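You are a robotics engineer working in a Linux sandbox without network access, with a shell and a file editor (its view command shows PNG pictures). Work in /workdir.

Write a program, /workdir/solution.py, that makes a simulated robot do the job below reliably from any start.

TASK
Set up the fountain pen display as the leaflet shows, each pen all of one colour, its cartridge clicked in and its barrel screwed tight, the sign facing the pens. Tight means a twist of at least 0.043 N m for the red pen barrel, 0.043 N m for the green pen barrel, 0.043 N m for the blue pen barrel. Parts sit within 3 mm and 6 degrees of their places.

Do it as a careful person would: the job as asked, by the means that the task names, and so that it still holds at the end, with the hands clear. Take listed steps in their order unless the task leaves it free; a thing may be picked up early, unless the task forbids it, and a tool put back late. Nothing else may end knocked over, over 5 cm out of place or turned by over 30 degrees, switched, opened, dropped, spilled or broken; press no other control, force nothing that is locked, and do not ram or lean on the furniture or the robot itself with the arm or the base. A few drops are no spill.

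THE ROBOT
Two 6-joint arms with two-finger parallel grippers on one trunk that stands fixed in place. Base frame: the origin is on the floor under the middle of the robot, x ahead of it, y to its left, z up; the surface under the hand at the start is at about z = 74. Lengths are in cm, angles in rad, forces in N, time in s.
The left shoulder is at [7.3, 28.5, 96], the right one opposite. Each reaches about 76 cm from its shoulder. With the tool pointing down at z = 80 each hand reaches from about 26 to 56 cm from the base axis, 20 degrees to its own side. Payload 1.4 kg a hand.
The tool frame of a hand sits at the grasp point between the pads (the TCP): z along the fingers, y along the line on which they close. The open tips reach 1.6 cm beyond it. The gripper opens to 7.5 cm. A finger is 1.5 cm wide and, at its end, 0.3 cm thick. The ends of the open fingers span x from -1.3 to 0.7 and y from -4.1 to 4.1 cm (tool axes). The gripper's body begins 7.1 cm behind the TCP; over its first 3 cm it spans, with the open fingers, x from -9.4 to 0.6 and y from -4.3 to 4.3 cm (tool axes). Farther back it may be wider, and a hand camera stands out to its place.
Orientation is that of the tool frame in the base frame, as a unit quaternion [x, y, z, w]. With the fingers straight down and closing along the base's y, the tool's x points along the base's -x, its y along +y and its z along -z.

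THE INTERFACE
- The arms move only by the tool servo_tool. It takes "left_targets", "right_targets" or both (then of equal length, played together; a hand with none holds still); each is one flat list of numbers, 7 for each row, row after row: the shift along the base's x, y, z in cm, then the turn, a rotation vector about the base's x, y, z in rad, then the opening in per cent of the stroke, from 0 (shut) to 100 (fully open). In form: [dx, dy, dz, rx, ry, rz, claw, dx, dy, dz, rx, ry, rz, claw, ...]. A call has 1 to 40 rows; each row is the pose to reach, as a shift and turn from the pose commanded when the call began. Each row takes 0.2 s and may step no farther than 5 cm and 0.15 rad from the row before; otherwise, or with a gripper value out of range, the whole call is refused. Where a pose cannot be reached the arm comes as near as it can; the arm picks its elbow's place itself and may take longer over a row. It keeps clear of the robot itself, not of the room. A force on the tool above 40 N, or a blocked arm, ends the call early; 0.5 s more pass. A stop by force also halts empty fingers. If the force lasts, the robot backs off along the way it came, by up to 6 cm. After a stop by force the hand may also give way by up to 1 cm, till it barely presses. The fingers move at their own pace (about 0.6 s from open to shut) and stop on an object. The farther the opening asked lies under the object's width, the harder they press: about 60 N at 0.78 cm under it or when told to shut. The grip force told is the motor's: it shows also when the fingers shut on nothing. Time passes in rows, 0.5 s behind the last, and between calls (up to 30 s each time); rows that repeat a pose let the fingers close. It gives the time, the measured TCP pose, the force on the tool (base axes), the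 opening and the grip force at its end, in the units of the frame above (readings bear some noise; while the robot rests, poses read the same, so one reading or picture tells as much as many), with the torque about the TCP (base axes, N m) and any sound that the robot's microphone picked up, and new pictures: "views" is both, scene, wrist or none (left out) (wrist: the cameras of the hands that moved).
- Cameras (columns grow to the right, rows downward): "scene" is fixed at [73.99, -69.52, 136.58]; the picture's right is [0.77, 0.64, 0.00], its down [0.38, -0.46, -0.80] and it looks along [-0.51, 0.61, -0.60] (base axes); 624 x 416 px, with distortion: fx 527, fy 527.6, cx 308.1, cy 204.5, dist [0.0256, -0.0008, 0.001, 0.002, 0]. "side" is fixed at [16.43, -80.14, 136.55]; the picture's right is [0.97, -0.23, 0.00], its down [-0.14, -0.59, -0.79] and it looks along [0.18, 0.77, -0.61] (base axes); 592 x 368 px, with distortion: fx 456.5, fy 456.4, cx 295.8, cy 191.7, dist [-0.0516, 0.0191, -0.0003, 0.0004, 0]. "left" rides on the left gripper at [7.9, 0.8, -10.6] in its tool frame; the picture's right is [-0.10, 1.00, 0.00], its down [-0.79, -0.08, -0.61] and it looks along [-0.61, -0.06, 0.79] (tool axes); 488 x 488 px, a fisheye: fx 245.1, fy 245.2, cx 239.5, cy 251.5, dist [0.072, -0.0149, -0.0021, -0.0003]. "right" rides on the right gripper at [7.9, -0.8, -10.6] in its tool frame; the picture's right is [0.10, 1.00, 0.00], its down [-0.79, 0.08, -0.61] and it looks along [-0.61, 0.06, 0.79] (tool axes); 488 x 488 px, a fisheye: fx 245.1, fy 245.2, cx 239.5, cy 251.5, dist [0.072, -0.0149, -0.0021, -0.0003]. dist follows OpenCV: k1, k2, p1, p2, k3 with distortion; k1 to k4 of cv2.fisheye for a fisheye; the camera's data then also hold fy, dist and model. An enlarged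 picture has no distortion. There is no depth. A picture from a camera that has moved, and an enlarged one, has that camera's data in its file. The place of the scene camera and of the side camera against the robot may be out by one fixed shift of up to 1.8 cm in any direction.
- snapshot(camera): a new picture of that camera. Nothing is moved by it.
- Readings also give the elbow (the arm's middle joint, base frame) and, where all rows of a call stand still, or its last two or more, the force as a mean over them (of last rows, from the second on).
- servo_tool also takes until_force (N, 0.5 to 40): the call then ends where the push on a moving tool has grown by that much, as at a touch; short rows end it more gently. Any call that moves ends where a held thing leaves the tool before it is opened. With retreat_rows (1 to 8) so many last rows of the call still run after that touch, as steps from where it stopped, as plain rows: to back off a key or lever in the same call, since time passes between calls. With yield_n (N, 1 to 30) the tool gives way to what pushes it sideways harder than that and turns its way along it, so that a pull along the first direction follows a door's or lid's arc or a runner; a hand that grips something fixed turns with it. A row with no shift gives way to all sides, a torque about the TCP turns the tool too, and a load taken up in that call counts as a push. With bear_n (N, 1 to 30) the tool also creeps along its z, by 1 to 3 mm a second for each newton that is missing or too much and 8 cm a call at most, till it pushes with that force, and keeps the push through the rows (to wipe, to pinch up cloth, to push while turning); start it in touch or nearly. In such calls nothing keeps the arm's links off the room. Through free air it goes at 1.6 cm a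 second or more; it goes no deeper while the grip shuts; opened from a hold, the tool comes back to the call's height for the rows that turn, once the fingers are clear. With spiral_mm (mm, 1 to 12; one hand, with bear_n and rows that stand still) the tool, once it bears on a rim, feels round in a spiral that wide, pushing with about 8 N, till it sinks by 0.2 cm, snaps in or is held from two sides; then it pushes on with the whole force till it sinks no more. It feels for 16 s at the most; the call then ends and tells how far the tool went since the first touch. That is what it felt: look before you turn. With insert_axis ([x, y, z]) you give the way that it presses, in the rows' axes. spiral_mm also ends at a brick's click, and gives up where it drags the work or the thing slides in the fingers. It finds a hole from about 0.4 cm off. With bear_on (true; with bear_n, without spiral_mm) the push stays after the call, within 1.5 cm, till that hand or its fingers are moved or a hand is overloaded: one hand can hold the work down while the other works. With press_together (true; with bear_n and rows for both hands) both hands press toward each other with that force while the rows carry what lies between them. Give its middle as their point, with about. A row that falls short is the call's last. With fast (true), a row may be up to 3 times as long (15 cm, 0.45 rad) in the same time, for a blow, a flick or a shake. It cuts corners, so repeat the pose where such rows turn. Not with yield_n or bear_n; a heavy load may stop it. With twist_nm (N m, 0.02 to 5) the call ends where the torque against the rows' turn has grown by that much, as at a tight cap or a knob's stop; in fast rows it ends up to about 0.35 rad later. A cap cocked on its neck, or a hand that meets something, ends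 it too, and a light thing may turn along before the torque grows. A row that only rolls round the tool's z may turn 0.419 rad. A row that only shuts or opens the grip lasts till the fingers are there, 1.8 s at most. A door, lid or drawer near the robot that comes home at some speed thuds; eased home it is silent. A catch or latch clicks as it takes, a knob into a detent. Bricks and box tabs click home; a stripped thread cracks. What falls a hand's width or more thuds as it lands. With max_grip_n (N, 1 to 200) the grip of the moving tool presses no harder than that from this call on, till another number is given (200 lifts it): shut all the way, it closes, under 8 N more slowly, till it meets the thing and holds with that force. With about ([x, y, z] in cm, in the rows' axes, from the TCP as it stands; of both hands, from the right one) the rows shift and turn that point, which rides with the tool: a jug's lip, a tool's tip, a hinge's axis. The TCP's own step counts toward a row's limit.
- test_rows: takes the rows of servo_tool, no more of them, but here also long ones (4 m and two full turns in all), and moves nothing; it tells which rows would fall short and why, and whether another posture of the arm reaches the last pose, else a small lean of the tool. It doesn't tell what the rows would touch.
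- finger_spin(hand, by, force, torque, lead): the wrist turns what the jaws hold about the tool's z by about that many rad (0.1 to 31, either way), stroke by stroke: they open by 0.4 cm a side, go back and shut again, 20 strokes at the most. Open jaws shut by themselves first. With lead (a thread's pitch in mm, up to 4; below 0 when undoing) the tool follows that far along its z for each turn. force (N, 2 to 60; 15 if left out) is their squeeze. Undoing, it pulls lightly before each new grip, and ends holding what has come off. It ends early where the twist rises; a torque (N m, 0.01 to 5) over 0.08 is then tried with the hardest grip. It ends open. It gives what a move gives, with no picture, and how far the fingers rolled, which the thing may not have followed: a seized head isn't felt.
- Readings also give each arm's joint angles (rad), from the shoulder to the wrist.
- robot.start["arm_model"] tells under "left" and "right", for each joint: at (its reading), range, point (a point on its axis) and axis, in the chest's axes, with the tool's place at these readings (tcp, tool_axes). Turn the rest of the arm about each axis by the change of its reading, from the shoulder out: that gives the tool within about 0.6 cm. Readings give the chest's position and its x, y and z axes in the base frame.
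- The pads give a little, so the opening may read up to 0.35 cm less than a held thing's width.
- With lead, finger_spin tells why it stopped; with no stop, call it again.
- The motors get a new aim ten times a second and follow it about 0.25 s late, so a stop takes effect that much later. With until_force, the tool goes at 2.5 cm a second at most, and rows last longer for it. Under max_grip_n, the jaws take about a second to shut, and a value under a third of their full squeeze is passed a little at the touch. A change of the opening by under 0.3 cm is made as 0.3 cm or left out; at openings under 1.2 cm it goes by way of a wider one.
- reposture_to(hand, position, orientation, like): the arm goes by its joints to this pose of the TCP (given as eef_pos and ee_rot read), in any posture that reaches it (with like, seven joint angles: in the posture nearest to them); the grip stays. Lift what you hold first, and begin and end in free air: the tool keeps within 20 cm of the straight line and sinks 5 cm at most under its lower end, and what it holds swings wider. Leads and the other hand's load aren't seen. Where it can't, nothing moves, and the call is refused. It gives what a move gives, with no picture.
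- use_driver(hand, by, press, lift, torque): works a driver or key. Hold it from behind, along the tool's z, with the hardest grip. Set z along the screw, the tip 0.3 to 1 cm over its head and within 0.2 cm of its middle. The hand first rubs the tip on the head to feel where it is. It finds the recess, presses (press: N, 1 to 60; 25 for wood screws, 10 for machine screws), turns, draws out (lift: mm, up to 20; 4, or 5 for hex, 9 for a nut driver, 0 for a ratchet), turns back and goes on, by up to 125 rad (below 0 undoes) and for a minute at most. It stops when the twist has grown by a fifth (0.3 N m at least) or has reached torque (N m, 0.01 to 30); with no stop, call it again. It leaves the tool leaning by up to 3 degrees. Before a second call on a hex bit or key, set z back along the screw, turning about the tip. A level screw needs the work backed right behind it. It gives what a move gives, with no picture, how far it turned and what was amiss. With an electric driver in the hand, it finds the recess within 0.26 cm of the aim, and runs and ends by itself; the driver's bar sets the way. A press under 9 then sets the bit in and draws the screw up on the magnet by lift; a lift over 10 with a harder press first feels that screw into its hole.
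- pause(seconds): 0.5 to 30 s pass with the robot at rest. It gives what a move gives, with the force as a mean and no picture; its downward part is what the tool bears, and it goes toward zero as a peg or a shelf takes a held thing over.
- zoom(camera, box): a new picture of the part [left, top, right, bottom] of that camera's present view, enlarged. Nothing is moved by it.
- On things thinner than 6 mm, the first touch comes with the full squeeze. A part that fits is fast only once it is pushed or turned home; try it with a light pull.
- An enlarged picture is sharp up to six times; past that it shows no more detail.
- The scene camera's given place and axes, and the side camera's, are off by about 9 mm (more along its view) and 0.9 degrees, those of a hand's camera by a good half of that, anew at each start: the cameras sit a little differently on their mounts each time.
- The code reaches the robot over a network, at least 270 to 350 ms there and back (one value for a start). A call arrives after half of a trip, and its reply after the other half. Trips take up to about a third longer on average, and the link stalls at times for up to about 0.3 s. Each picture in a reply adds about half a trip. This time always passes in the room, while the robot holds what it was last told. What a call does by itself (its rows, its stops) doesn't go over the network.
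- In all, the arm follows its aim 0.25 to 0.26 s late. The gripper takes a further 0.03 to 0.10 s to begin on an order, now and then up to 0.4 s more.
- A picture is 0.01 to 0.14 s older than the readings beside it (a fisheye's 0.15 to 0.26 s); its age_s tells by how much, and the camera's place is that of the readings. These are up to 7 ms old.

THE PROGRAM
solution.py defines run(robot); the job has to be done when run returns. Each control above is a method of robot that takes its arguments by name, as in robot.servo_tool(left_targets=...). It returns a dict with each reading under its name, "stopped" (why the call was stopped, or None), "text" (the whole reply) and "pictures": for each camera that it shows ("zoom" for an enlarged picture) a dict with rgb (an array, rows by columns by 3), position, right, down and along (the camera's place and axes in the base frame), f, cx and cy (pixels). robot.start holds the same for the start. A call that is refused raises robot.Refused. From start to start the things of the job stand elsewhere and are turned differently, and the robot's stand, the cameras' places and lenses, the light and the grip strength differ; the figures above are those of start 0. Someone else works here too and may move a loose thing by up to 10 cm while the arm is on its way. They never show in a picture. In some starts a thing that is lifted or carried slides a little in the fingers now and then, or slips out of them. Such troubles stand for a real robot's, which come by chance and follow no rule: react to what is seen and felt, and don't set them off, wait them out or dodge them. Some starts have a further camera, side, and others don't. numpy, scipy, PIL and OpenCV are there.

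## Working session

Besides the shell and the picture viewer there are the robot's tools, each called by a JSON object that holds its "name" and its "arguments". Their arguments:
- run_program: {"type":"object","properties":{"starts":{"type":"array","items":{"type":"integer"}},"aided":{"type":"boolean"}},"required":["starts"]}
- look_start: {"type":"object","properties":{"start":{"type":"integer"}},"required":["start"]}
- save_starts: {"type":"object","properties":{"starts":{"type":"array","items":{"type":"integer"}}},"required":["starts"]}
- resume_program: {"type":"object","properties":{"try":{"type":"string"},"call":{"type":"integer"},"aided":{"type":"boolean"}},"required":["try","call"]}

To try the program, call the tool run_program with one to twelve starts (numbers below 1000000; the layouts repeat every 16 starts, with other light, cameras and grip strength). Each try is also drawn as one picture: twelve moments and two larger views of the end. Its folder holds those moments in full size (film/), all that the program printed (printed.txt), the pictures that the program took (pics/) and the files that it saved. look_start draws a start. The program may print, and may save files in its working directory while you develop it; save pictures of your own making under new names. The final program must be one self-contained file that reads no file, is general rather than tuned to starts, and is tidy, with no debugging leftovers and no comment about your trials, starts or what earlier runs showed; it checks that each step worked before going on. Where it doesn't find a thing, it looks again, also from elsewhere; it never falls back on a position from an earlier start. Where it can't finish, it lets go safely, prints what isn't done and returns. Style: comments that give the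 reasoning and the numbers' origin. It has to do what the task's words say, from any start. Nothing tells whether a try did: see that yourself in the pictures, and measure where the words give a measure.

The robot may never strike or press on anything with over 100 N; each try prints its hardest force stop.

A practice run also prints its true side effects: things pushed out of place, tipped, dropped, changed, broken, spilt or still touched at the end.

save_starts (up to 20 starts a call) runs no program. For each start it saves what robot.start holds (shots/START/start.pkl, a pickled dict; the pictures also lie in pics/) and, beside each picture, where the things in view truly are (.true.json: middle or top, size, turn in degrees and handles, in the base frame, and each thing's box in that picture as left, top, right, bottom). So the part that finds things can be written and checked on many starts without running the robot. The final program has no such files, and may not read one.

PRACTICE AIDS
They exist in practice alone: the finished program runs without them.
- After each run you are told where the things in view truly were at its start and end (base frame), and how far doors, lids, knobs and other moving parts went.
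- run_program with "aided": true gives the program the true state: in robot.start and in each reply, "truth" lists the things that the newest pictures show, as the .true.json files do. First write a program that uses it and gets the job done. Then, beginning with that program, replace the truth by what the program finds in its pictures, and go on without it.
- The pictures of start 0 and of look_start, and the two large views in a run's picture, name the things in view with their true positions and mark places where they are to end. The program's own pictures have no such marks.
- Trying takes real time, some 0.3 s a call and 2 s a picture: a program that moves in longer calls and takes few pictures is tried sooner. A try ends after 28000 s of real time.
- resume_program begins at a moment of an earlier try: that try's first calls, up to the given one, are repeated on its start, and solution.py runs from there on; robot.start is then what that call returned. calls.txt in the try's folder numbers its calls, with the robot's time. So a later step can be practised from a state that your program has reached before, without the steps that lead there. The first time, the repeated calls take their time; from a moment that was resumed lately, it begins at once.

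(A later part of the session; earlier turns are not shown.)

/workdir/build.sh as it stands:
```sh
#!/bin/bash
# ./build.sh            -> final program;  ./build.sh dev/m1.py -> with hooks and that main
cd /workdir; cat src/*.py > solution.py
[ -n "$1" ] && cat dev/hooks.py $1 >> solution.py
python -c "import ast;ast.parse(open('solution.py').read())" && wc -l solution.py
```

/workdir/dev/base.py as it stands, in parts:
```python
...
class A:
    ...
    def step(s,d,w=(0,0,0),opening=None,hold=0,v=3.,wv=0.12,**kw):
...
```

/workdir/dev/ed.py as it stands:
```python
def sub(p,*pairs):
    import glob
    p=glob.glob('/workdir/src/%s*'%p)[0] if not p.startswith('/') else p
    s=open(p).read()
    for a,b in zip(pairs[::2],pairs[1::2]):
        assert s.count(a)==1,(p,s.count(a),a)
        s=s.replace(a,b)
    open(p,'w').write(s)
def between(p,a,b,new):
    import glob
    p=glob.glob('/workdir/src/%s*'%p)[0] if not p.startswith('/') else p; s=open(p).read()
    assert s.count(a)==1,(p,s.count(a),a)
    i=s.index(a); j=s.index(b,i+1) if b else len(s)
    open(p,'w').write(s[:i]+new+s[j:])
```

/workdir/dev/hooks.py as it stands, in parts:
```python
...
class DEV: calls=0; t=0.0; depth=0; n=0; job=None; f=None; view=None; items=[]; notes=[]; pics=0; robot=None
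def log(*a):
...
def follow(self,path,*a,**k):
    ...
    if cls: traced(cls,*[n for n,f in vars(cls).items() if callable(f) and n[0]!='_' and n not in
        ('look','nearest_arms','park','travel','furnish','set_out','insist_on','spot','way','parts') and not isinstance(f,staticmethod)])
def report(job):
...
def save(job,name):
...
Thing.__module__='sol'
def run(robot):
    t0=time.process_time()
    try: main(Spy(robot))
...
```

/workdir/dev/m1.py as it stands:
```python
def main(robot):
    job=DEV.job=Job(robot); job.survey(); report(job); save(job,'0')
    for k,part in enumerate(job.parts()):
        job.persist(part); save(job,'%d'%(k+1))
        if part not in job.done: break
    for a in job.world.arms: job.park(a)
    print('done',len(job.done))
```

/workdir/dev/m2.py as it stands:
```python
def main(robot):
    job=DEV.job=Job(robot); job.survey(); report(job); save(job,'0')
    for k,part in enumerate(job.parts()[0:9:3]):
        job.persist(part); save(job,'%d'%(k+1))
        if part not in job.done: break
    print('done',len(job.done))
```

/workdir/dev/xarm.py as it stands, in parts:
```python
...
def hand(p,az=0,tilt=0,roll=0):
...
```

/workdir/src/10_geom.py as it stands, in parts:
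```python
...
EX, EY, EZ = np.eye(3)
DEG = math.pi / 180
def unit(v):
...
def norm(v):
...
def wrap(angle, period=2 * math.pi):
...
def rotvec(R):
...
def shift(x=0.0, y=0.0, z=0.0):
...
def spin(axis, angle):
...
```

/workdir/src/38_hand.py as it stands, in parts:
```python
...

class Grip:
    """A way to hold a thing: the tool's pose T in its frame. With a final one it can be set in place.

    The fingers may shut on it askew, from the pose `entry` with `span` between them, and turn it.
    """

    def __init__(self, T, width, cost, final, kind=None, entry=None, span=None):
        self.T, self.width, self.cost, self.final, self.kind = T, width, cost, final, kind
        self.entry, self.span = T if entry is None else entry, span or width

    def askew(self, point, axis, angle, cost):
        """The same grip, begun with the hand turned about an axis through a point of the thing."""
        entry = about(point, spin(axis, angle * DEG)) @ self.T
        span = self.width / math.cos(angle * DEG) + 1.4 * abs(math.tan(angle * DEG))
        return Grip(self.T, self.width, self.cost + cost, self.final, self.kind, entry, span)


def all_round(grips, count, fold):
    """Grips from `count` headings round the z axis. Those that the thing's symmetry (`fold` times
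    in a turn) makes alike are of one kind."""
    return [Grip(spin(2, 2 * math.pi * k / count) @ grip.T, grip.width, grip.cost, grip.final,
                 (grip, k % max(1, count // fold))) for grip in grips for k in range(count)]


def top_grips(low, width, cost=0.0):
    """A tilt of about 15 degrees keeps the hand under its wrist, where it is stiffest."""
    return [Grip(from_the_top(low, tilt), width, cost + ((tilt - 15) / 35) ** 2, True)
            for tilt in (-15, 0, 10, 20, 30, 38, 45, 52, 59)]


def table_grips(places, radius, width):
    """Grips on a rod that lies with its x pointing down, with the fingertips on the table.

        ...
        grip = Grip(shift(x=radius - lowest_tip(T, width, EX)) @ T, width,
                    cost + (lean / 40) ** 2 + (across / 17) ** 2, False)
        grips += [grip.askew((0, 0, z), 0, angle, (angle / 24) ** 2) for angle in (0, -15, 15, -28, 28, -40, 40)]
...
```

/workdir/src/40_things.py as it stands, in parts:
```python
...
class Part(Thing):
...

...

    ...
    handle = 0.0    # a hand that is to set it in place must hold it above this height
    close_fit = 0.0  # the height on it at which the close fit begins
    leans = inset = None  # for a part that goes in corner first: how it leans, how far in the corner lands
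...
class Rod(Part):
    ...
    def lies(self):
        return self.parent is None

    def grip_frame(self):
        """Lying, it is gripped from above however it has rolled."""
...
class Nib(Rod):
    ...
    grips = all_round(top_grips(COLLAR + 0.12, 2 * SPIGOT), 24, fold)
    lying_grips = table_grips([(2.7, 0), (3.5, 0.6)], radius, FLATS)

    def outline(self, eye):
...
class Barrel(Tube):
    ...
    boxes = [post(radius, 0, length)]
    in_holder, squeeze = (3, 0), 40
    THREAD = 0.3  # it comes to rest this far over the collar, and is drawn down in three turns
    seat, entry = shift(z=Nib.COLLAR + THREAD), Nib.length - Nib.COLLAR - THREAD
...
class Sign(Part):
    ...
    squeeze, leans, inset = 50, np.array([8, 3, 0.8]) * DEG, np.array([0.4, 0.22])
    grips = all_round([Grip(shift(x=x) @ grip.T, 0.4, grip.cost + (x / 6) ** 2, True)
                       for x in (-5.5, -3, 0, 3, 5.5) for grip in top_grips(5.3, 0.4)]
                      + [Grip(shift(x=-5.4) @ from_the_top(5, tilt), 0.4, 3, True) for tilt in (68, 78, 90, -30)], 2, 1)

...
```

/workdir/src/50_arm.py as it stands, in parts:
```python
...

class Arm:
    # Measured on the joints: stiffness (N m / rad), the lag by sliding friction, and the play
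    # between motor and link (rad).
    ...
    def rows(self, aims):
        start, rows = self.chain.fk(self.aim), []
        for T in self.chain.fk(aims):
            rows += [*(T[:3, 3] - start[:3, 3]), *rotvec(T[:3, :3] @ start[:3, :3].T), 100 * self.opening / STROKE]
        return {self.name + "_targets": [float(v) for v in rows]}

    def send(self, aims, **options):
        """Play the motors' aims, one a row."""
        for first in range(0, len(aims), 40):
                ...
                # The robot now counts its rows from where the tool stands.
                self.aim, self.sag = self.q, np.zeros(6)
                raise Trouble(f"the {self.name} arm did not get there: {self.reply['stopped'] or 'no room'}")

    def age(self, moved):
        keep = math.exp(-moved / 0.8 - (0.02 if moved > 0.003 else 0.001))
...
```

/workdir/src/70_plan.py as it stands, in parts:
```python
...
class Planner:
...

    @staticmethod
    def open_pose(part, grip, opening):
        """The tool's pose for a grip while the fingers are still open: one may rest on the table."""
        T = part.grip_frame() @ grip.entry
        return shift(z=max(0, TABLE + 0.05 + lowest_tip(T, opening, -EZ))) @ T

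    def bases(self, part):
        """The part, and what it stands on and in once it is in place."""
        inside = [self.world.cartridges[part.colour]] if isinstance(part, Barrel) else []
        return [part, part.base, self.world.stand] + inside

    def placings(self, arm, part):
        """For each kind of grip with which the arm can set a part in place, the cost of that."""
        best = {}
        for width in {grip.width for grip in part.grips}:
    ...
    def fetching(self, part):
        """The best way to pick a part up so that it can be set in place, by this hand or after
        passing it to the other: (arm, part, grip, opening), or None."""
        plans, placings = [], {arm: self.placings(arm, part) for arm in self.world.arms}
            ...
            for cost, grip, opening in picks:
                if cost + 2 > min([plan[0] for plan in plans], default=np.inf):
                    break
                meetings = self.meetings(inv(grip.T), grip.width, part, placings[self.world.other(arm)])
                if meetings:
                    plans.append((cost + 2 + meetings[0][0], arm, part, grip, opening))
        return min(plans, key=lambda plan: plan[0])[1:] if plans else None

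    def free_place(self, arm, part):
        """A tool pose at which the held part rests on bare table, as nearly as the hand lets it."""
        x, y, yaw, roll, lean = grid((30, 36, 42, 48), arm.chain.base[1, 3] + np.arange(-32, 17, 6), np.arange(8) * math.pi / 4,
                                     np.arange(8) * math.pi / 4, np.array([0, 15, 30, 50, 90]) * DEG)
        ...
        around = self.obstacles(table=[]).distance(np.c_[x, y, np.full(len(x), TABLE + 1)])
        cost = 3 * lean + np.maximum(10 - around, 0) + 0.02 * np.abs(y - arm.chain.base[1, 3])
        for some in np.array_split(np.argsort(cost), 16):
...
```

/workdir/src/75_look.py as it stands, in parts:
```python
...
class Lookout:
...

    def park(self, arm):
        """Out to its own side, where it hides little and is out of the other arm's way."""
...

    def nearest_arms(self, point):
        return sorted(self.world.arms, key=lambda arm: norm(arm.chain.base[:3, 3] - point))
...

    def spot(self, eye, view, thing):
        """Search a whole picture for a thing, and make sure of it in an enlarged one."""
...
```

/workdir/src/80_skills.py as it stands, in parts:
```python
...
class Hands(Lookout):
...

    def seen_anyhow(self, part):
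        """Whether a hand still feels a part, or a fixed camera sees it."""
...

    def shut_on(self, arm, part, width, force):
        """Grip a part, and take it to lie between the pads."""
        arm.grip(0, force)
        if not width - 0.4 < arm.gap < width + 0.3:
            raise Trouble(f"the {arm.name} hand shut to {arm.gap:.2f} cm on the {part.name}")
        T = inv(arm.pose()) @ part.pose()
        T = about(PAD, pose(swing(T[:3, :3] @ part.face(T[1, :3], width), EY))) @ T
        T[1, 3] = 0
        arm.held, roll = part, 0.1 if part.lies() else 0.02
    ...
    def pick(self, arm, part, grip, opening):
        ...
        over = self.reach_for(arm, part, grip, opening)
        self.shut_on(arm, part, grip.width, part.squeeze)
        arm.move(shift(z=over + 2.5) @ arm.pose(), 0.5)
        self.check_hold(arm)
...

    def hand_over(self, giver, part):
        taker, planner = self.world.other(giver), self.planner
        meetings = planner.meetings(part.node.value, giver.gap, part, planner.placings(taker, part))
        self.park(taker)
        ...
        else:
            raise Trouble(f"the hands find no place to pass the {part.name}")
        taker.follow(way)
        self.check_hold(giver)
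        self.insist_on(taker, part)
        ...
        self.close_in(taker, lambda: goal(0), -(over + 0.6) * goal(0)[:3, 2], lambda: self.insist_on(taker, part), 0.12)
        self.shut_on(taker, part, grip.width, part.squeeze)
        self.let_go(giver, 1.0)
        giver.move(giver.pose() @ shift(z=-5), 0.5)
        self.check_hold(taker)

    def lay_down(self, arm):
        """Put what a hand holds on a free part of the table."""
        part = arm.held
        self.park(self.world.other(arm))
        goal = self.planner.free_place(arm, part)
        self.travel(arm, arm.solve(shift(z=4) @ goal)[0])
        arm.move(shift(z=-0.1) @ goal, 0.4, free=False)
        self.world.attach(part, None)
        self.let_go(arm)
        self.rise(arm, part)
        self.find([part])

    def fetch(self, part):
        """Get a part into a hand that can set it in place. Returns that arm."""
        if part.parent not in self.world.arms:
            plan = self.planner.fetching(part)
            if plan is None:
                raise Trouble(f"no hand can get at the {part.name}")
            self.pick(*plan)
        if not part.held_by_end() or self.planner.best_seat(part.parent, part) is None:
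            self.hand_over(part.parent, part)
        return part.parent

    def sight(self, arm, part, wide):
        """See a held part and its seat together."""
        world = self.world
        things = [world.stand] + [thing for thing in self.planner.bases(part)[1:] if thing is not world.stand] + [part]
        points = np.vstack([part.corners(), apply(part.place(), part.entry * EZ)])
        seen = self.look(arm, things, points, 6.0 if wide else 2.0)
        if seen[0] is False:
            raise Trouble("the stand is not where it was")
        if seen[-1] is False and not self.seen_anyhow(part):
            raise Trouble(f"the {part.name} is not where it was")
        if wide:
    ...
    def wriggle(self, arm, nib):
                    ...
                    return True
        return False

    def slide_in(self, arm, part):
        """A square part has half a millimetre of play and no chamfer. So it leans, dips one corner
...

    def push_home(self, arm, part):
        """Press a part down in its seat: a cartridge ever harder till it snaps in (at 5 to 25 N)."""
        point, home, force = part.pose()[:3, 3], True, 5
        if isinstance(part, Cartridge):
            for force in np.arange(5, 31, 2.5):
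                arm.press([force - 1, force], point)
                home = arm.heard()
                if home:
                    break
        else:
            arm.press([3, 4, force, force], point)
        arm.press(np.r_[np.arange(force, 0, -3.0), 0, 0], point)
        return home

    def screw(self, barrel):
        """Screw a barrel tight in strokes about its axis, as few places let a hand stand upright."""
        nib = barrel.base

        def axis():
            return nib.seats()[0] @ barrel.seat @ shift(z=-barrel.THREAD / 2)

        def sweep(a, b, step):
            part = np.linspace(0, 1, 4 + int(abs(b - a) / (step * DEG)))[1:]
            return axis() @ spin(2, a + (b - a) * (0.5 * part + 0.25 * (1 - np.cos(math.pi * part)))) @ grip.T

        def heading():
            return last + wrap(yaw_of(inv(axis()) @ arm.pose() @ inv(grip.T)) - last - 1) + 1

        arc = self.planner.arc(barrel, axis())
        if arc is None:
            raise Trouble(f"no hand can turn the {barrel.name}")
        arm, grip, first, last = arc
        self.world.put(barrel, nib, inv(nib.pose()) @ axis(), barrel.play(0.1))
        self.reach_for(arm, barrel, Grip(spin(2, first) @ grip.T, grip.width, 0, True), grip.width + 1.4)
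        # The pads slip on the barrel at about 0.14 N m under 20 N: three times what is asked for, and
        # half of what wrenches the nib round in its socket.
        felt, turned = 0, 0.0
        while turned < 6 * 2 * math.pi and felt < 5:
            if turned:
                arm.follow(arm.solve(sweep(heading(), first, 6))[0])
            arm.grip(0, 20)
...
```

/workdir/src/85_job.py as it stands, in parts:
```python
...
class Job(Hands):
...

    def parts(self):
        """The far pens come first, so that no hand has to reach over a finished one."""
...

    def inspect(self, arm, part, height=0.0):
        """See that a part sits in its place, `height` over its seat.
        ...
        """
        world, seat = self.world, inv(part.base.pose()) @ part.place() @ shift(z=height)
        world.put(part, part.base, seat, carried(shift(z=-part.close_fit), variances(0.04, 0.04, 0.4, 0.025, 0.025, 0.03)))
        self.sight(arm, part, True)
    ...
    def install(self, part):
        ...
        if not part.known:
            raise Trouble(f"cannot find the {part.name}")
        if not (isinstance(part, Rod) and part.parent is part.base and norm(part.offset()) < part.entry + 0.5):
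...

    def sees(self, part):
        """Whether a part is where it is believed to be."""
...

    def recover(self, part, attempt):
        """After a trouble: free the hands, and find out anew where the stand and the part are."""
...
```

```bash
cd /workdir && python - <<'E'
exec(open('dev/ed.py').read())
sub('50','''        start, rows = self.chain.fk(self.aim), []
        for T in self.chain.fk(aims):
            rows += [*(T[:3, 3] - start[:3, 3]), *rotvec(T[:3, :3] @ start[:3, :3].T), 100 * self.opening / STROKE]
''','''        start, rows, turn = self.chain.fk(self.aim), [], np.zeros(3)
        for T in self.chain.fk(aims):
            # Past half a turn the rotation vector has to go on growing, not flip over.
            short = rotvec(T[:3, :3] @ start[:3, :3].T)
            turn = short if norm(short - turn) < 3 else short - 2 * math.pi * unit(short)
            rows += [*(T[:3, 3] - start[:3, 3]), *turn, 100 * self.opening / STROKE]
''',
'''        """Play the motors' aims, one a row."""''','''        """Play the motors' aims, one a row. Any stop but an asked-for one on twist is a trouble."""''',
'''                self.aim, self.sag = self.q, np.zeros(6)
''','''                self.aim, self.sag = self.q, np.zeros(6)
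                if "twist_nm" in options and "torque" in (self.reply["stopped"] or ""):
                    return
''')
between('38','class Grip:','def all_round','''class Grip:
    """A way to hold a thing: the tool's pose T in its frame. A makeshift one only serves to move
    the thing out into the open.

    The fingers may shut on it askew, from the pose `entry` with `span` between them, and turn it.
    """

    def __init__(self, T, width, cost, makeshift=False, kind=None, entry=None, span=None):
        self.T, self.width, self.cost, self.makeshift, self.kind = T, width, cost, makeshift, kind
        self.entry, self.span = T if entry is None else entry, span or width

    def askew(self, point, axis, angle, cost):
        """The same grip, begun with the hand turned about an axis through a point of the thing."""
        entry = about(point, spin(axis, angle * DEG)) @ self.T
        span = self.width / math.cos(angle * DEG) + 1.4 * abs(math.tan(angle * DEG))
        return Grip(self.T, self.width, self.cost + cost, self.makeshift, self.kind, entry, span)


''')
sub('38','''grip.width, grip.cost, grip.final,
                 (grip, k % max(1, count // fold))) for''','''grip.width, grip.cost,
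                 kind=(grip, k % max(1, count // fold))) for''',
'((tilt - 15) / 35) ** 2, True)','((tilt - 15) / 35) ** 2)',
'def table_grips(places, radius, width):','def table_grips(places, radius, width, makeshift=False):',
'(across / 17) ** 2, False)','(across / 17) ** 2, makeshift)')
sub('40','grip.cost + (x / 6) ** 2, True)','grip.cost + (x / 6) ** 2)','0.4, 3, True)','0.4, 3)',
'''    lying_grips = table_grips([(2.7, 0), (3.5, 0.6)], radius, FLATS)
''','''    # Close by a wall there may be room for the fingers only at the spigot, or at the feed.
    lying_grips = (table_grips([(2.7, 0), (3.5, 0.6)], radius, FLATS) + table_grips([(1.1, 1.5)], radius, 0.7, True)
                   + table_grips([(5.55, 0), (5.8, 0.4)], radius, 2 * SPIGOT, True))
''',
'''        return self.parent is None

    def grip_frame''','''        return self.parent is None and lean_of(self.pose()) > 1

    def grip_frame''',
'''    close_fit = 0.0  # the height''','''    rest = 0.0      # how far it is raised from its resting pose when it has to be put down
    close_fit = 0.0  # the height''',
'''    in_holder, squeeze = (3, 0), 40
''','''    in_holder, squeeze, rest = (3, 0), 40, 90 * DEG  # laid flat, it would roll away
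''')
sub('70','''                if cost + 2 > min([plan[0] for plan in plans], default=np.inf):
                    break
                meetings = self.meetings(inv(grip.T), grip.width, part, placings[self.world.other(arm)])
                if meetings:
                    plans.append((cost + 2 + meetings[0][0], arm, part, grip, opening))
''','''                if cost + 2 > min([plan[0] for plan in plans], default=np.inf):
                    break
                if grip.makeshift:
                    plans.append((cost + 5, arm, part, grip, opening))
                elif meetings := self.meetings(inv(grip.T), grip.width, part, placings[self.world.other(arm)]):
                    plans.append((cost + 2 + meetings[0][0], arm, part, grip, opening))
''',
'''        """The best way to pick a part up so that it can be set in place, by this hand or after
        passing it to the other: (arm, part, grip, opening), or None."""''','''        """The best way to pick a part up so that it can be set in place: by this hand, by the other
        one, or after moving it into the open. (arm, part, grip, opening), or None."""''',
'cost = 3 * lean + np.maximum','cost = 3 * np.abs(lean - part.rest) + np.maximum',
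'grid((30, 36, 42, 48), arm.chain','grid((34, 40, 46), arm.chain')
sub('80','''    def shut_on(self, arm, part, width, force):
        """Grip a part, and take it to lie between the pads."""
        arm.grip(0, force)
        if not width - 0.4 < arm.gap < width + 0.3:
            raise Trouble(f"the {arm.name} hand shut to {arm.gap:.2f} cm on the {part.name}")
        T = inv(arm.pose()) @ part.pose()
        T = about(PAD, pose(swing(T[:3, :3] @ part.face(T[1, :3], width), EY))) @ T
''','''    def shut_on(self, arm, part, grip):
        """Grip a part, and take it to lie between the pads."""
        arm.grip(0, 15 if grip.makeshift else part.squeeze)
        if not -0.4 < arm.gap - grip.width < (1.0 if grip.makeshift else 0.3):
            raise Trouble(f"the {arm.name} hand shut to {arm.gap:.2f} cm on the {part.name}")
        T = inv(arm.pose()) @ part.pose()
        T = about(PAD, pose(swing(T[:3, :3] @ part.face(T[1, :3], grip.width), EY))) @ T
''',
'''        self.shut_on(arm, part, grip.width, part.squeeze)
        arm.move(shift(z=over''','''        self.shut_on(arm, part, grip)
        arm.move(shift(z=over''',
'''    def hand_over(self, giver, part):
''','''    def hand_over(self, giver, part):
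        """Pass a part to the other hand. False if the hands find no way to meet."""
''',
'''        else:
            raise Trouble(f"the hands find no place to pass the {part.name}")
''','''        else:
            return False
''',
'''        self.shut_on(taker, part, grip.width, part.squeeze)''','''        self.shut_on(taker, part, grip)''',
'''        self.check_hold(taker)

''','''        self.check_hold(taker)
        return True

''')
between('80','    def lay_down(self, arm):','    def sight(','''    def lay_down(self, arm):
        """Put what a hand holds on a free part of the table."""
        part = arm.held
        self.park(self.world.other(arm))
        self.travel(arm, arm.solve(shift(z=4) @ self.planner.free_place(arm, part))[0])
        self.check_hold(arm)
        arm.move(shift(z=TABLE - 0.3 - part.corners()[:, 2].min()) @ arm.pose(), 0.4, free=False)
        self.let_go(arm)
        self.world.attach(part, None)
        self.rise(arm, part)
        if not (part.rest and self.sees(part)):
            self.find([part])

    def fetch(self, part):
        """Get a part into a hand that can set it in place. Returns that arm."""
        for _ in range(3):
            makeshift = False
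            if part.parent not in self.world.arms:
                plan = self.planner.fetching(part) if part.known else None
                if plan is None:
                    raise OutOfReach(f"no hand can get at the {part.name}")
                self.pick(*plan)
                makeshift = plan[2].makeshift
            arm = part.parent
            if not makeshift and (part.held_by_end() and self.planner.best_seat(arm, part) is not None
                                  or self.hand_over(arm, part)):
                return part.parent
            if isinstance(part, Sign):  # lying flat, it could not be picked up again
                break
            self.lay_down(arm)
        raise Trouble(f"no hand gets a good hold of the {part.name}")

''')
between('80','    def push_home(self','','''    def push_home(self, arm, part):
        """Press a part down in its seat: a cartridge ever harder till it snaps in (at 5 to 25 N).
        Tells whether it is home."""
        point, home, force = part.pose()[:3, 3], not isinstance(part, Cartridge), 5
        around = self.planner.obstacles(self.planner.bases(part))
        arm.press([3, 4, force, force] if home else [3, force], point)
        home = home or arm.heard()
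        # The wrist bends under the push, which must not bring the hand down on anything.
        while not home and force < 30 and self.planner.clearance(arm, arm.angles()[None], arm.gap, around)[0] > 0.2:
            force += 2.5
            arm.press([force - 1, force], point)
            home = arm.heard()
        arm.press(np.r_[np.arange(force, 0, -3.0), 0, 0], point)
        return home

    def screw(self, barrel):
        """Screw a barrel tight in strokes about its axis, as few places let a hand stand upright.
        Returns the arm that did it."""
        nib = barrel.base

        def axis():
            return barrel.seats()[0] @ shift(z=-barrel.THREAD / 2)

        def sweep(a, b, step):
            part = np.linspace(0, 1, 4 + int(abs(b - a) / (step * DEG)))[1:]
            return axis() @ spin(2, a + (b - a) * (0.5 * part + 0.25 * (1 - np.cos(math.pi * part)))) @ grip.T

        def heading():
            return last + wrap(yaw_of(inv(axis()) @ arm.pose() @ inv(grip.T)) - last - 2) + 2

        arc = self.planner.arc(barrel, axis())
        if arc is None:
            raise Trouble(f"no hand can turn the {barrel.name}")
        arm, grip, first, last = arc
        self.world.put(barrel, nib, inv(nib.pose()) @ axis(), barrel.play(0.1))
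        self.reach_for(arm, barrel, Grip(spin(2, first) @ grip.T, grip.width, 0), grip.width + 1.4)
        # The stop lies at nearly twice the 0.043 N m asked for, and must come in two strokes running.
        # Under 20 N the pads slip at about 0.14 N m, well before the nib is wrenched round in its socket.
        stops, turns = 0, 0.0
        while stops < 2:
            if turns > 6:
                raise Trouble(f"the {barrel.name} does not get tight")
            if arm.opening == 0:
                arm.grip(grip.width + 1.4)
                arm.follow(arm.solve(sweep(heading(), first, 6))[0])
            arm.grip(0, 20 if turns < 3.7 else 28)
            if abs(arm.gap - grip.width) > 0.3:
                raise Trouble(f"the {barrel.name} is not between the fingers")
            arm.push_along(sweep(first, last, 5), -2 * EZ, axis()[:3, 3], twist_nm=0.08)
            stops = stops + 1 if arm.reply["stopped"] else 0
            turns += (first - heading()) / (2 * math.pi)
            log('TW %.2f' % turns, stops)
        # The nib unit has been turned to the end of its five degrees of play, and is eased off that.
        arm.follow(arm.solve(sweep(heading(), heading() + 5 * DEG, 2))[0], free=False)
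        self.let_go(arm)
        self.rise(arm, barrel)
        return arm
''')
sub('50','''class Arm:
''','''class OutOfReach(Trouble):
    """Trying anew is of no use till something else has been moved."""


class Arm:
''')
s=open('src/85_job.py').read()
i=s.index('    def sees(self, part):'); j=s.index('    def recover(')
sees=s[i:j]; open('src/85_job.py','w').write(s[:i]+s[j:])
i=open('src/80_skills.py').read()
a=i.index('    def seen_anyhow('); b=i.index('    def shut_on(')
seen=i[a:b]; open('src/80_skills.py','w').write(i[:a]+i[b:])
sub('75','    def spot(self, eye',seen+sees+'    def spot(self, eye')
between('85','    def parts(self):','    def inspect(','''    def stages(self):
        """The far pens come first, so that no hand has to reach over a finished one."""
        world = self.world
        colours = sorted(COLOURS, key=lambda colour: -min(
            norm(world.nibs[colour].seats()[0][:3, 3] - arm.chain.base[:3, 3]) for arm in world.arms))
        return [[parts[colour] for colour in colours]
                for parts in (world.nibs, world.cartridges, world.barrels)] + [[world.sign], [world.bottle]]

''')
sub('85','''        world, seat = self.world, inv(part.base.pose()) @ part.place() @ shift(z=height)
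''','''        world, seat = self.world, part.seat @ shift(z=height) @ spin(2, 2 * math.pi * part.turned / part.fold)
''',
'''            raise Trouble(f"cannot find the {part.name}")''','''            raise OutOfReach(f"cannot find the {part.name}")''',
'''                raise Trouble(f"no hand can get at the {part.name}")
            arm, _, grip, _ = plan''','''                raise OutOfReach(f"no hand can get at the {part.name}")
            arm, _, grip, _ = plan''',
'self.shut_on(arm, part, grip.width, part.squeeze)','self.shut_on(arm, part, grip)')
between('85','    def recover(','','''    def free_hands(self, keep=None):
        """Draw both hands back, and put down what they hold except `keep`."""
        for arm in sorted(self.world.arms, key=lambda arm: arm.held is not None):
            if not self.parked(arm):
                self.back_off(arm)
        for arm in self.world.arms:
            if arm.held not in (None, keep):
                self.lay_down(arm)

    def recover(self, part, attempt):
        """After a trouble: free the hands, and find out anew where the stand and the part are."""
        world = self.world
        # A fresh grip may help, but a cartridge that is put down may roll, and the sign would fall flat.
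        regrip = attempt == {Nib: 2, Barrel: 3, Bottle: 3, Cartridge: 4}.get(type(part))
        self.free_hands(None if regrip else part)
        self.follow_stand()
        if attempt == 3:
            for arm in world.arms:
                arm.unsettle(0.5)
                self.calibrate(arm)
        if part.parent not in world.arms and not (part.known and self.sees(part)):
            self.find([part])

    def attempt(self, step, *arguments):
        """Do a step. Returns the trouble that it ran into, if any."""
        try:
            step(*arguments)
        except (Trouble, self.world.robot.Refused) as trouble:
            log('TROUBLE', trouble)
            print(f"Trouble: {trouble}.")
            return trouble
        return None

    def persist(self, part):
        """Install a part, unless it is done or what must go in before it is not."""
        if part in self.done or not set(self.planner.bases(part)[1:]) <= {self.world.stand, *self.done}:
            return
        for attempt in range(6):
            trouble = attempt and self.attempt(self.recover, part, attempt) or self.attempt(self.install, part)
            if trouble is None:
                self.done.append(part)
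            if trouble is None or attempt and isinstance(trouble, OutOfReach):
                break
        self.planner.tried.clear()
        if trouble is not None:
            self.attempt(self.free_hands)

    def review(self):
        """See once more that nothing has been knocked out of its place since, and mend it if so."""
        world = self.world
        self.follow_stand()
        for part in (*world.barrels.values(), world.sign, world.bottle):
            if part in self.done and not (self.seen_anyhow(part) or self.sees(part)):
                self.done.remove(part)
                self.find([part])
                self.persist(part)

    def work(self):
        world = self.world
        if all(self.attempt(self.survey) for _ in range(3)):
            return
        for stage in self.stages():
            # A part may get free, or in reach, once the others of its stage are out of the way.
            for part in stage * 2:
                self.persist(part)
            for part in stage:
                # Only the sign itself can be left to bar the way to a nib unit.
                if isinstance(part, Nib) and part not in self.done and norm(part.middle() - world.sign.middle()) < 16:
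                    self.persist(world.sign)
                    self.persist(part)
        self.attempt(self.review)


def run(robot):
    job = Job(robot)
    job.work()
    for arm in job.world.arms:
        if arm.held is not None:
            job.attempt(job.lay_down, arm)
        job.attempt(job.park, arm)
    left = [thing.name for thing in job.world.things if isinstance(thing, Part) and thing not in job.done]
    print("Not done: " + ", ".join(left) + "." if left else "The display is set up.")
''')
between('75','    def park(self, arm):','    def nearest_arms','''    @staticmethod
    def parking(arm):
        """Out to its own side, where it hides little and is out of the other arm's way."""
        side = np.sign(arm.chain.base[1, 3])
        return arm.solve(placed(aimed(0.9 * side, 0), (23, 50 * side, 99)))[0]

    def parked(self, arm):
        return np.abs(self.parking(arm) - arm.angles()).max() < 0.15

    def park(self, arm):
        if not self.parked(arm):
            self.travel(arm, self.parking(arm))

''')
sub('/workdir/dev/hooks.py',"'way','parts')","'way','stages','parked','attempt','work','vote','seen_anyhow','check_hold','sight')",
'def run(robot):\n','_run=run\ndef run(robot):\n')
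open('dev/m1.py','w').write('''_init,_sur,_per=Job.__init__,Job.survey,Job.persist
def __init__(self,robot): _init(self,robot); DEV.job=self
def survey(self): _sur(self); report(self); save(self,'0')
def persist(self,part):
    if part in self.done: return
    _per(self,part); save(self,str(len(self.done)))
    if DEV.calls>LIMIT: raise Exception('too many calls')
Job.__init__,Job.survey,Job.persist=__init__,survey,persist
LIMIT=1700
def main(robot): _run(robot)
''')
open('dev/m2.py','w').write(open('dev/m1.py').read()+'''_st=Job.stages
Job.stages=lambda self:_st(self)[:1]
''')
E
./build.sh dev/m2.py && python --version && timeout 500 python dev/feas.py u 2 6 7 11 13 14
```

```text
2805 solution.py
Python 3.13.15
2 ru:0.4l gu:2.3l bu:0.5l 3s
6 ru:0.0l gu:0.1l bu:2.0l 3s
7 ru:0.1l gu:0.0r bu:0.5l 4s
11 ru:4.2r gu:2.1l bu:0.0l 3s
13 ru:0.0l gu:0.8l bu:0.0l 4s
14 ru:0.1l gu:1.7l bu:3.7l 3s
```

```bash
cd /workdir && sed -i 's/self\.attempt(/self.try_to(/g; s/job\.attempt(/job.try_to(/g; s/def attempt(self/def try_to(self/' src/85_job.py && sed -i "s/'attempt',/'try_to',/" dev/hooks.py && sed -i 's/^LIMIT=1700/LIMIT=700/' dev/m2.py && ./build.sh dev/m2.py
```

```text
2805 solution.py
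```

{"name": "run_program", "arguments": {"starts": [18,22,30,23,27,29]}}

```text
start 18: the program ran to its end; ended at 671 s after 310 calls; force stops 0; side effects: wj unit green on the floor; wj unit blue on the floor; picture: runs/028_start18/film.png
truly, at the start (base frame, cm): wooden pen stand middle [58.4, 11.3, 76.0], turned 96.0 degrees; red nib unit middle [39.8, 36.9, 74.7], turned -75.0 degrees; green nib unit middle [55.5, 46.2, 74.7], turned 168.0 degrees; blue nib unit middle [41.8, 48.8, 74.7], turned 130.0 degrees; header sign middle [52.4, 40.4, 80.6], turned -85.0 degrees; square ink bottle middle [59.9, -16.3, 76.8], turned 174.0 degrees; red ink cartridge middle [41.8, -18.8, 76.9], turned -101.0 degrees; red pen barrel middle [48.6, -14.8, 80.2], turned -101.0 degrees; green ink cartridge middle [43.7, -8.6, 76.9], turned -101.0 degrees; green pen barrel middle [49.6, -9.7, 80.2], turned -101.0 degrees; blue ink cartridge middle [42.7, -13.7, 76.9], turned -101.0 degrees; blue pen barrel middle [47.7, -20.0, 80.2], turned -101.0 degrees; nib holder middle [48.7, 40.0, 75.9], turned -85.0 degrees; barrel holder middle [45.7, -14.3, 75.8], turned -101.0 degrees
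truly, at the end (base frame, cm): wooden pen stand middle [58.4, 11.3, 76.0], turned 96.0 degrees; red nib unit middle [61.3, 2.4, 77.8], turned -144.0 degrees; blue nib unit middle [51.8, 5.6, 0.7], turned -44.0 degrees; header sign middle [52.4, 40.3, 80.5], turned -85.0 degrees; square ink bottle middle [59.9, -16.3, 76.8], turned 174.0 degrees; red ink cartridge middle [41.8, -18.8, 76.9], turned -101.0 degrees; red pen barrel middle [48.6, -14.8, 80.2], turned -101.0 degrees; green ink cartridge middle [43.7, -8.6, 76.9], turned -101.0 degrees; green pen barrel middle [49.6, -9.7, 80.2], turned -101.0 degrees; blue ink cartridge middle [42.7, -13.7, 76.9], turned -101.0 degrees; blue pen barrel middle [47.7, -20.0, 80.2], turned -101.0 degrees; nib holder middle [48.7, 40.0, 75.9], turned -85.0 degrees
Trouble: no hand can get at the green nib unit.
Trouble: cannot find the green nib unit.
Trouble: no hand can get at the blue nib unit.
Trouble: cannot find the blue nib unit.
Trouble: cannot find the green nib unit.
Trouble: cannot find the green nib unit.
Trouble: cannot find the blue nib unit.
Trouble: cannot find the blue nib unit.
Not done: sign, bottle, green nib unit, blue nib unit, red cartridge, green cartridge, blue cartridge, red barrel, green barrel, blue barrel.
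calls 310 pics 148 t 671 cpu 36

start 22: the program ran to its end; ended at 537 s after 296 calls; force stops 0; side effects: none; picture: runs/028_start22/film.png
truly, at the start (base frame, cm): wooden pen stand middle [54.3, -4.4, 76.0], turned 101.0 degrees; red nib unit middle [44.1, 15.7, 74.7], turned -155.0 degrees; green nib unit middle [48.0, 33.8, 74.7], turned 88.0 degrees; blue nib unit middle [54.3, 20.1, 74.7], turned -165.0 degrees; header sign middle [65.0, 21.9, 80.6], turned -72.0 degrees; square ink bottle middle [40.3, -17.0, 76.8], turned -165.0 degrees; red ink cartridge middle [43.1, -37.9, 76.9], turned -100.0 degrees; red pen barrel middle [49.8, -33.7, 80.2], turned -100.0 degrees; green ink cartridge middle [44.8, -27.6, 76.9], turned -100.0 degrees; green pen barrel middle [50.7, -28.6, 80.2], turned -100.0 degrees; blue ink cartridge middle [43.9, -32.7, 76.9], turned -100.0 degrees; blue pen barrel middle [49.0, -38.9, 80.2], turned -100.0 degrees; barrel holder middle [46.9, -33.2, 75.8], turned -100.0 degrees; nib holder middle [61.5, 20.8, 75.9], turned -72.0 degrees
truly, at the end (base frame, cm): wooden pen stand middle [54.3, -4.4, 76.0], turned 101.0 degrees; red nib unit middle [58.0, -13.0, 77.8], turned 40.0 degrees; green nib unit middle [56.9, -7.3, 77.8], turned -80.0 degrees; blue nib unit middle [55.7, -1.7, 77.8], turned -140.0 degrees; header sign middle [65.1, 22.0, 80.5], turned -72.0 degrees; square ink bottle middle [40.3, -17.0, 76.8], turned -165.0 degrees; red ink cartridge middle [43.1, -37.9, 76.9], turned -100.0 degrees; red pen barrel middle [49.8, -33.7, 80.2], turned -100.0 degrees; green ink cartridge middle [44.8, -27.6, 76.9], turned -100.0 degrees; green pen barrel middle [50.7, -28.6, 80.2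], turned -100.0 degrees; blue ink cartridge middle [43.9, -32.7, 76.9], turned -100.0 degrees; blue pen barrel middle [49.0, -38.9, 80.2], turned -100.0 degrees; barrel holder middle [46.9, -33.2, 75.8], turned -100.0 degrees
Trouble: the left hand shut to 0.00 cm on the blue nib unit.
Not done: sign, bottle, red cartridge, green cartridge, blue cartridge, red barrel, green barrel, blue barrel.
calls 296 pics 163 t 537 cpu 42

start 30: the program ran to its end; ended at 610 s after 332 calls; force stops 0; side effects: none; picture: runs/028_start30/film.png
truly, at the start (base frame, cm): wooden pen stand middle [38.3, -12.2, 76.0], turned 78.0 degrees; red nib unit middle [41.8, 21.0, 74.7], turned -169.0 degrees; green nib unit middle [62.1, 30.9, 74.7], turned -138.0 degrees; blue nib unit middle [64.6, 25.8, 74.7], turned 24.0 degrees; header sign middle [57.6, 20.6, 80.6], turned -112.0 degrees; square ink bottle middle [63.4, -27.0, 76.8], turned 41.0 degrees; red ink cartridge middle [47.7, -45.1, 76.9], turned -99.0 degrees; red pen barrel middle [54.4, -40.9, 80.2], turned -99.0 degrees; green ink cartridge middle [49.4, -34.8, 76.9], turned -99.0 degrees; green pen barrel middle [55.3, -35.8, 80.2], turned -99.0 degrees; blue ink cartridge middle [48.5, -40.0, 76.9], turned -99.0 degrees; blue pen barrel middle [53.6, -46.1, 80.2], turned -99.0 degrees; nib holder middle [54.2, 22.0, 75.9], turned -112.0 degrees; barrel holder middle [51.5, -40.4, 75.8], turned -99.0 degrees
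truly, at the end (base frame, cm): wooden pen stand middle [38.3, -12.2, 76.0], turned 78.0 degrees; red nib unit middle [38.4, -21.6, 77.8], turned -163.0 degrees; green nib unit middle [39.6, -15.9, 77.8], turned -102.0 degrees; blue nib unit middle [40.7, -10.3, 77.8], turned -162.0 degrees; header sign middle [57.7, 20.5, 80.5], turned -112.0 degrees; square ink bottle middle [63.4, -27.0, 76.8], turned 41.0 degrees; red ink cartridge middle [47.7, -45.1, 76.9], turned -99.0 degrees; red pen barrel middle [54.4, -40.9, 80.2], turned -99.0 degrees; green ink cartridge middle [49.4, -34.8, 76.9], turned -99.0 degrees; green pen barrel middle [55.3, -35.8, 80.2], turned -99.0 degrees; blue ink cartridge middle [48.5, -40.0, 76.9], turned -99.0 degrees; blue pen barrel middle [53.6, -46.1, 80.2], turned -99.0 degrees; barrel holder middle [51.5, -40.4, 75.8], turned -99.0 degrees
Trouble: the left hand shut to 0.00 cm on the blue nib unit.
Trouble: no hand can get at the blue nib unit.
Trouble: the green nib unit is not where it was.
Trouble: the right arm did not get there: no room.
Trouble: the right arm did not get there: no room.
Trouble: the right arm did not get there: no room.
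Trouble: the right arm did not get there: no room.
Not done: sign, bottle, red cartridge, green cartridge, blue cartridge, red barrel, green barrel, blue barrel.
calls 332 pics 174 t 610 cpu 49

start 23: the program ran to its end; ended at 500 s after 286 calls; force stops 0; side effects: none; picture: runs/028_start23/film.png
truly, at the start (base frame, cm): wooden pen stand middle [56.1, 2.4, 76.0], turned -171.0 degrees; red nib unit middle [49.5, 30.7, 74.7], turned 94.0 degrees; green nib unit middle [49.7, -8.9, 74.7], turned -176.0 degrees; blue nib unit middle [54.2, 31.9, 74.7], turned 140.0 degrees; header sign middle [65.3, 24.0, 80.6], turned -83.0 degrees; square ink bottle middle [42.6, -19.7, 76.8], turned -27.0 degrees; red ink cartridge middle [49.0, -38.5, 76.9], turned -90.0 degrees; red pen barrel middle [55.0, -33.2, 80.2], turned -90.0 degrees; green ink cartridge middle [49.0, -28.1, 76.9], turned -90.0 degrees; green pen barrel middle [55.0, -28.0, 80.2], turned -90.0 degrees; blue ink cartridge middle [49.0, -33.3, 76.9], turned -90.0 degrees; blue pen barrel middle [55.0, -38.4, 80.2], turned -90.0 degrees; barrel holder middle [52.0, -33.2, 75.8], turned -90.0 degrees
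truly, at the end (base frame, cm): wooden pen stand middle [56.1, 2.4, 76.0], turned -171.0 degrees; red nib unit middle [64.9, 5.8, 77.8], turned -53.0 degrees; green nib unit middle [59.2, 4.9, 77.8], turned -52.0 degrees; blue nib unit middle [53.5, 4.1, 77.8], turned 68.0 degrees; header sign middle [65.3, 24.0, 80.6], turned -83.0 degrees; square ink bottle middle [42.6, -19.7, 76.8], turned -27.0 degrees; red ink cartridge middle [49.0, -38.5, 76.9], turned -90.0 degrees; red pen barrel middle [55.0, -33.2, 80.2], turned -90.0 degrees; green ink cartridge middle [49.0, -28.1, 76.9], turned -90.0 degrees; green pen barrel middle [55.0, -28.0, 80.2], turned -90.0 degrees; blue ink cartridge middle [49.0, -33.3, 76.9], turned -90.0 degrees; blue pen barrel middle [55.0, -38.4, 80.2], turned -90.0 degrees; barrel holder middle [52.0, -33.2, 75.8], turned -90.0 degrees
Trouble: the red nib unit is not where it was.
Not done: sign, bottle, red cartridge, green cartridge, blue cartridge, red barrel, green barrel, blue barrel.
calls 286 pics 158 t 500 cpu 41

start 27: the program ran to its end; ended at 467 s after 248 calls; force stops 0; side effects: none; picture: runs/028_start27/film.png
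truly, at the start (base frame, cm): wooden pen stand middle [42.3, -8.8, 76.0], turned -105.0 degrees; red nib unit middle [63.2, 4.0, 74.7], turned -133.0 degrees; green nib unit middle [61.8, 20.2, 74.7], turned -68.0 degrees; blue nib unit middle [41.3, 26.5, 74.7], turned 172.0 degrees; header sign middle [54.2, 16.5, 80.6], turned -90.0 degrees; square ink bottle middle [40.2, -32.1, 76.8], turned -153.0 degrees; red ink cartridge middle [48.5, -40.7, 76.9], turned -111.0 degrees; red pen barrel middle [55.9, -37.9, 80.2], turned -111.0 degrees; green ink cartridge middle [52.2, -30.9, 76.9], turned -111.0 degrees; green pen barrel middle [57.8, -33.1, 80.2], turned -111.0 degrees; blue ink cartridge middle [50.3, -35.8, 76.9], turned -111.0 degrees; blue pen barrel middle [54.1, -42.8, 80.2], turned -111.0 degrees; nib holder middle [50.5, 16.5, 75.9], turned -90.0 degrees; barrel holder middle [53.1, -36.9, 75.8], turned -111.0 degrees
truly, at the end (base frame, cm): wooden pen stand middle [42.3, -8.8, 76.0], turned -105.0 degrees; red nib unit middle [42.8, 0.6, 77.8], turned -45.0 degrees; green nib unit middle [41.3, -5.0, 77.8], turned -169.0 degrees; blue nib unit middle [39.8, -10.6, 77.8], turned -165.0 degrees; header sign middle [54.2, 16.5, 80.6], turned -90.0 degrees; square ink bottle middle [40.2, -32.1, 76.8], turned -153.0 degrees; red ink cartridge middle [48.5, -40.7, 76.9], turned -111.0 degrees; red pen barrel middle [55.9, -37.9, 80.2], turned -111.0 degrees; green ink cartridge middle [52.2, -30.9, 76.9], turned -111.0 degrees; green pen barrel middle [57.8, -33.1, 80.2], turned -111.0 degrees; blue ink cartridge middle [50.3, -35.8, 76.9], turned -111.0 degrees; blue pen barrel middle [54.1, -42.8, 80.2], turned -111.0 degrees; barrel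 holder middle [53.1, -36.9, 75.8], turned -111.0 degrees
Trouble: the right hand shut to 0.00 cm on the red nib unit.
Not done: sign, bottle, red cartridge, green cartridge, blue cartridge, red barrel, green barrel, blue barrel.
calls 248 pics 130 t 467 cpu 33

start 29: the program ran to its end; ended at 610 s after 316 calls; force stops 0; side effects: none; picture: runs/028_start29/film.png
truly, at the start (base frame, cm): wooden pen stand middle [57.6, -3.5, 76.0], turned 93.0 degrees; red nib unit middle [45.4, 29.7, 74.7], turned -173.0 degrees; green nib unit middle [59.8, 13.3, 74.7], turned -65.0 degrees; blue nib unit middle [31.7, 27.1, 74.7], turned 165.0 degrees; header sign middle [44.9, 22.3, 80.6], turned -69.0 degrees; square ink bottle middle [40.7, -8.6, 76.8], turned 96.0 degrees; red ink cartridge middle [49.8, -35.3, 76.9], turned -55.0 degrees; red pen barrel middle [51.7, -27.6, 80.2], turned -55.0 degrees; green ink cartridge middle [43.8, -26.8, 76.9], turned -55.0 degrees; green pen barrel middle [48.7, -23.4, 80.2], turned -55.0 degrees; blue ink cartridge middle [46.8, -31.1, 76.9], turned -55.0 degrees; blue pen barrel middle [54.7, -31.9, 80.2], turned -55.0 degrees; nib holder middle [41.4, 21.0, 75.9], turned -69.0 degrees; barrel holder middle [49.2, -29.3, 75.8], turned -55.0 degrees
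truly, at the end (base frame, cm): wooden pen stand middle [57.6, -3.5, 76.0], turned 93.0 degrees; red nib unit middle [60.1, -12.6, 77.8], turned -146.0 degrees; green nib unit middle [59.8, -6.8, 77.8], turned -148.0 degrees; blue nib unit middle [59.5, -0.9, 77.8], turned -148.0 degrees; header sign middle [44.9, 22.3, 80.5], turned -69.0 degrees; square ink bottle middle [40.7, -8.6, 76.8], turned 96.0 degrees; red ink cartridge middle [49.8, -35.3, 76.9], turned -55.0 degrees; red pen barrel middle [51.7, -27.6, 80.2], turned -55.0 degrees; green ink cartridge middle [43.8, -26.8, 76.9], turned -55.0 degrees; green pen barrel middle [48.7, -23.4, 80.2], turned -55.0 degrees; blue ink cartridge middle [46.8, -31.1, 76.9], turned -55.0 degrees; blue pen barrel middle [54.7, -31.9, 80.2], turned -55.0 degrees; nib holder middle [41.4, 20.9, 75.9], turned -69.0 degrees; barrel holder middle [49.2, -29.3, 75.8], turned -55.0 degrees
Trouble: the right hand shut to 1.42 cm on the red nib unit.
Not done: sign, bottle, red cartridge, green cartridge, blue cartridge, red barrel, green barrel, blue barrel.
calls 316 pics 164 t 610 cpu 43
```

```bash
cd /workdir; sed -n '/persist green/,/TROUBLE/p' runs/028_start18/log.txt | grep -v "sees stand\|sees barrel holder\|sees nib holder\|search\|go_and_see" | cut -c1-140 | head -32; sed -n '/persist blue/,/TROUBLE/p' runs/028_start18/log.txt | grep -v "sees stand\|sees barrel holder\|sees nib holder\|search\|go_and_see" | cut -c1-140 | head -24
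```

```text
 105  177  > persist green nib unit
 105  177   > install green nib unit
 105  177    > fetch green nib unit
 105  177     > pick left green nib unit grip(tilt 102 w 1.11 span 1.52 c 1.4) 3.02
 105  177      > reach_for left green nib unit grip(tilt 102 w 1.11 span 1.52 c 1.4) 3.02
 106  187         right 32 rows at [ 23.1 -50.1  99.3] miss mm [ 0.9 -1.   3. ] q [ 1 -4 -9  2  1  0]
 107  191         left 16 rows at [56.9 49.3 82.2] miss mm [0.4 0.7 5.6] q [  2 -10  -2   5   3   5]
 108  191       > close_in left  [0.  0.  1.6]  0.25
 109  194          left 8 rows at [57.1 49.4 78.5] miss mm [1.6 2.2 3.5] q [ 0 -8  2 -6 -9 -8]
 111  196          left 7 rows at [57.  49.2 78.1] miss mm [ 1.   0.1 -0.2] q [  0   6 -11   4   1   4]
 113  199         left 7 rows at [57.  49.4 76.4] miss mm [1.4 2.  9. ] q [  2 -16  -3   8   1   2]
 113  199      > shut_on left green nib unit grip(tilt 102 w 1.11 span 1.52 c 1.4)
 114  202         left grip (0, 15) -> gap 1.02 force 25.3
 115  205        left 10 rows at [56.7 49.5 79.6] miss mm [ -3.2  -0.7 -10.6] q [  2  28 -15  13   2  -4]
 116  205     > lay_down left
 118  216        left 41 rows at [35.9 26.3 80.3] miss mm [1.2 0.8 0.8] q [  4  -8   7 -10   2   3]
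 119  216        left MISSES green nib unit 0.21/78
 120  220        left 11 rows at [35.8 26.5 76.1] miss mm [0.5 0.9 2.1] q [ 2 -9  2  2 -1  2]
 120  220      > let_go left
 121  221       !! servo_tool None heard: thud
 121  221         left grip (2.42,) -> gap 2.41 force 0.1
 121  221      > rise left green nib unit
 122  223         left 6 rows at [35.6 26.5 78.6] miss mm [-2.   0.9 -0.6] q [ 1 -6 12 -8 -2  2]
 122  223      > find [green nib unit]
 123  228         left 14 rows at [23.  49.9 99. ] miss mm [-0.2 -1.1 -0.1] q [ 0  2 -1  5  2 -2]
 126  232          left 12 rows at [37.6 26.2 93.5] miss mm [1.8 0.8 2.1] q [ 0 -7 -3 -4 -5  2]
 128  236          left 8 rows at [35.6 44.4 93.1] miss mm [-0.6 -1.2 -1.3] q [-1  2  4  0  1  0]
 130  240          left 15 rows at [37.2  8.1 93.2] miss mm [-1.4  0.3 -0.3] q [ 2 -3  8 -2  6 -2]
 132  245          left 17 rows at [56.8 44.3 93.5] miss mm [-0.8  0.6  2.2] q [  0 -11  12  -5  -5   1]
 134  250          left 20 rows at [23.2 50.1 99.1] miss mm [2.1 1.2 0.8] q [ -2  13 -17   8   1  -2]
 135  254          right 16 rows at [ 37.8 -14.1  93.1] miss mm [-0.2 -1.2  0.8] q [-1 -6  3  0  6  4]
 137  258          right 9 rows at [ 53.7 -25.7  91.5] miss mm [-3.7  1.8 -0.4] q [ 2 -7 13  2 -3 -7]
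 177  351  > persist blue nib unit
 177  351   > install blue nib unit
 177  351    > fetch blue nib unit
 177  351     > pick left blue nib unit grip(tilt 90 w 1.11 span 1.11 c 0.5) 2.61
 177  351      > reach_for left blue nib unit grip(tilt 90 w 1.11 span 1.11 c 0.5) 2.61
 178  356         right 16 rows at [ 23.1 -50.1  99.2] miss mm [ 1.3 -0.6  1.8] q [-1 -3 -6  0 -4  5]
 179  359         left 12 rows at [44.6 51.1 82. ] miss mm [-2.4  1.8  3.1] q [ 4 -9  3  7 -6  0]
 180  359         left roll 1.5
 180  359         left sees blue nib unit 0.88/91 su 1.3 d [ 0.2  0.1 -0.3] r [-0.1  0.1 -0.4]
 180  359       > close_in left  [0.  0.  1.6]  0.25
 181  362          left 8 rows at [45.  51.1 78.3] miss mm [2.  1.4 1.7] q [ 0 -5  0 -7  2  5]
 182  362          left MISSES nib holder 0.59/54
 182  362          left roll -2.0
 182  362          left sees blue nib unit 0.85/91 su 1.0 d [-0.2  1.7  0.9] r [-0.1 -0.1  0.2]
 183  366         left 8 rows at [45.  51.  76.2] miss mm [0.5 0.4 7.3] q [  1 -17   1  11   2  -1]
 183  366      > shut_on left blue nib unit grip(tilt 90 w 1.11 span 1.11 c 0.5)
 184  368         left grip (0, 15) -> gap 1.04 force 11.7
 185  371        left 10 rows at [44.8 51.  79.9] miss mm [-2.8 -1.5 -8. ] q [ 1 24 -8  8  1 -4]
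 186  371        left sees blue nib unit 0.75/73 su 2.2 d [ 1.2  0.5 -0.9] r [ 0.3  2.5 -7.8]
 186  371     > lay_down left
 187  378        left 17 rows at [36.1 26.7 80.7] miss mm [ 1.9 -0.8  3.5] q [ -2 -18   7  -8   0  -4]
 188  378        left sees blue nib unit 0.77/73 su 1.1 d [ 0.2  0.3 -0.5] r [-0.   0.9 -1.2]
 189  381        left 12 rows at [36.1 26.7 76.1] miss mm [ 0.6 -0.4  0.5] q [-1  2 -6  6  0  2]
 189  381      > let_go left
```

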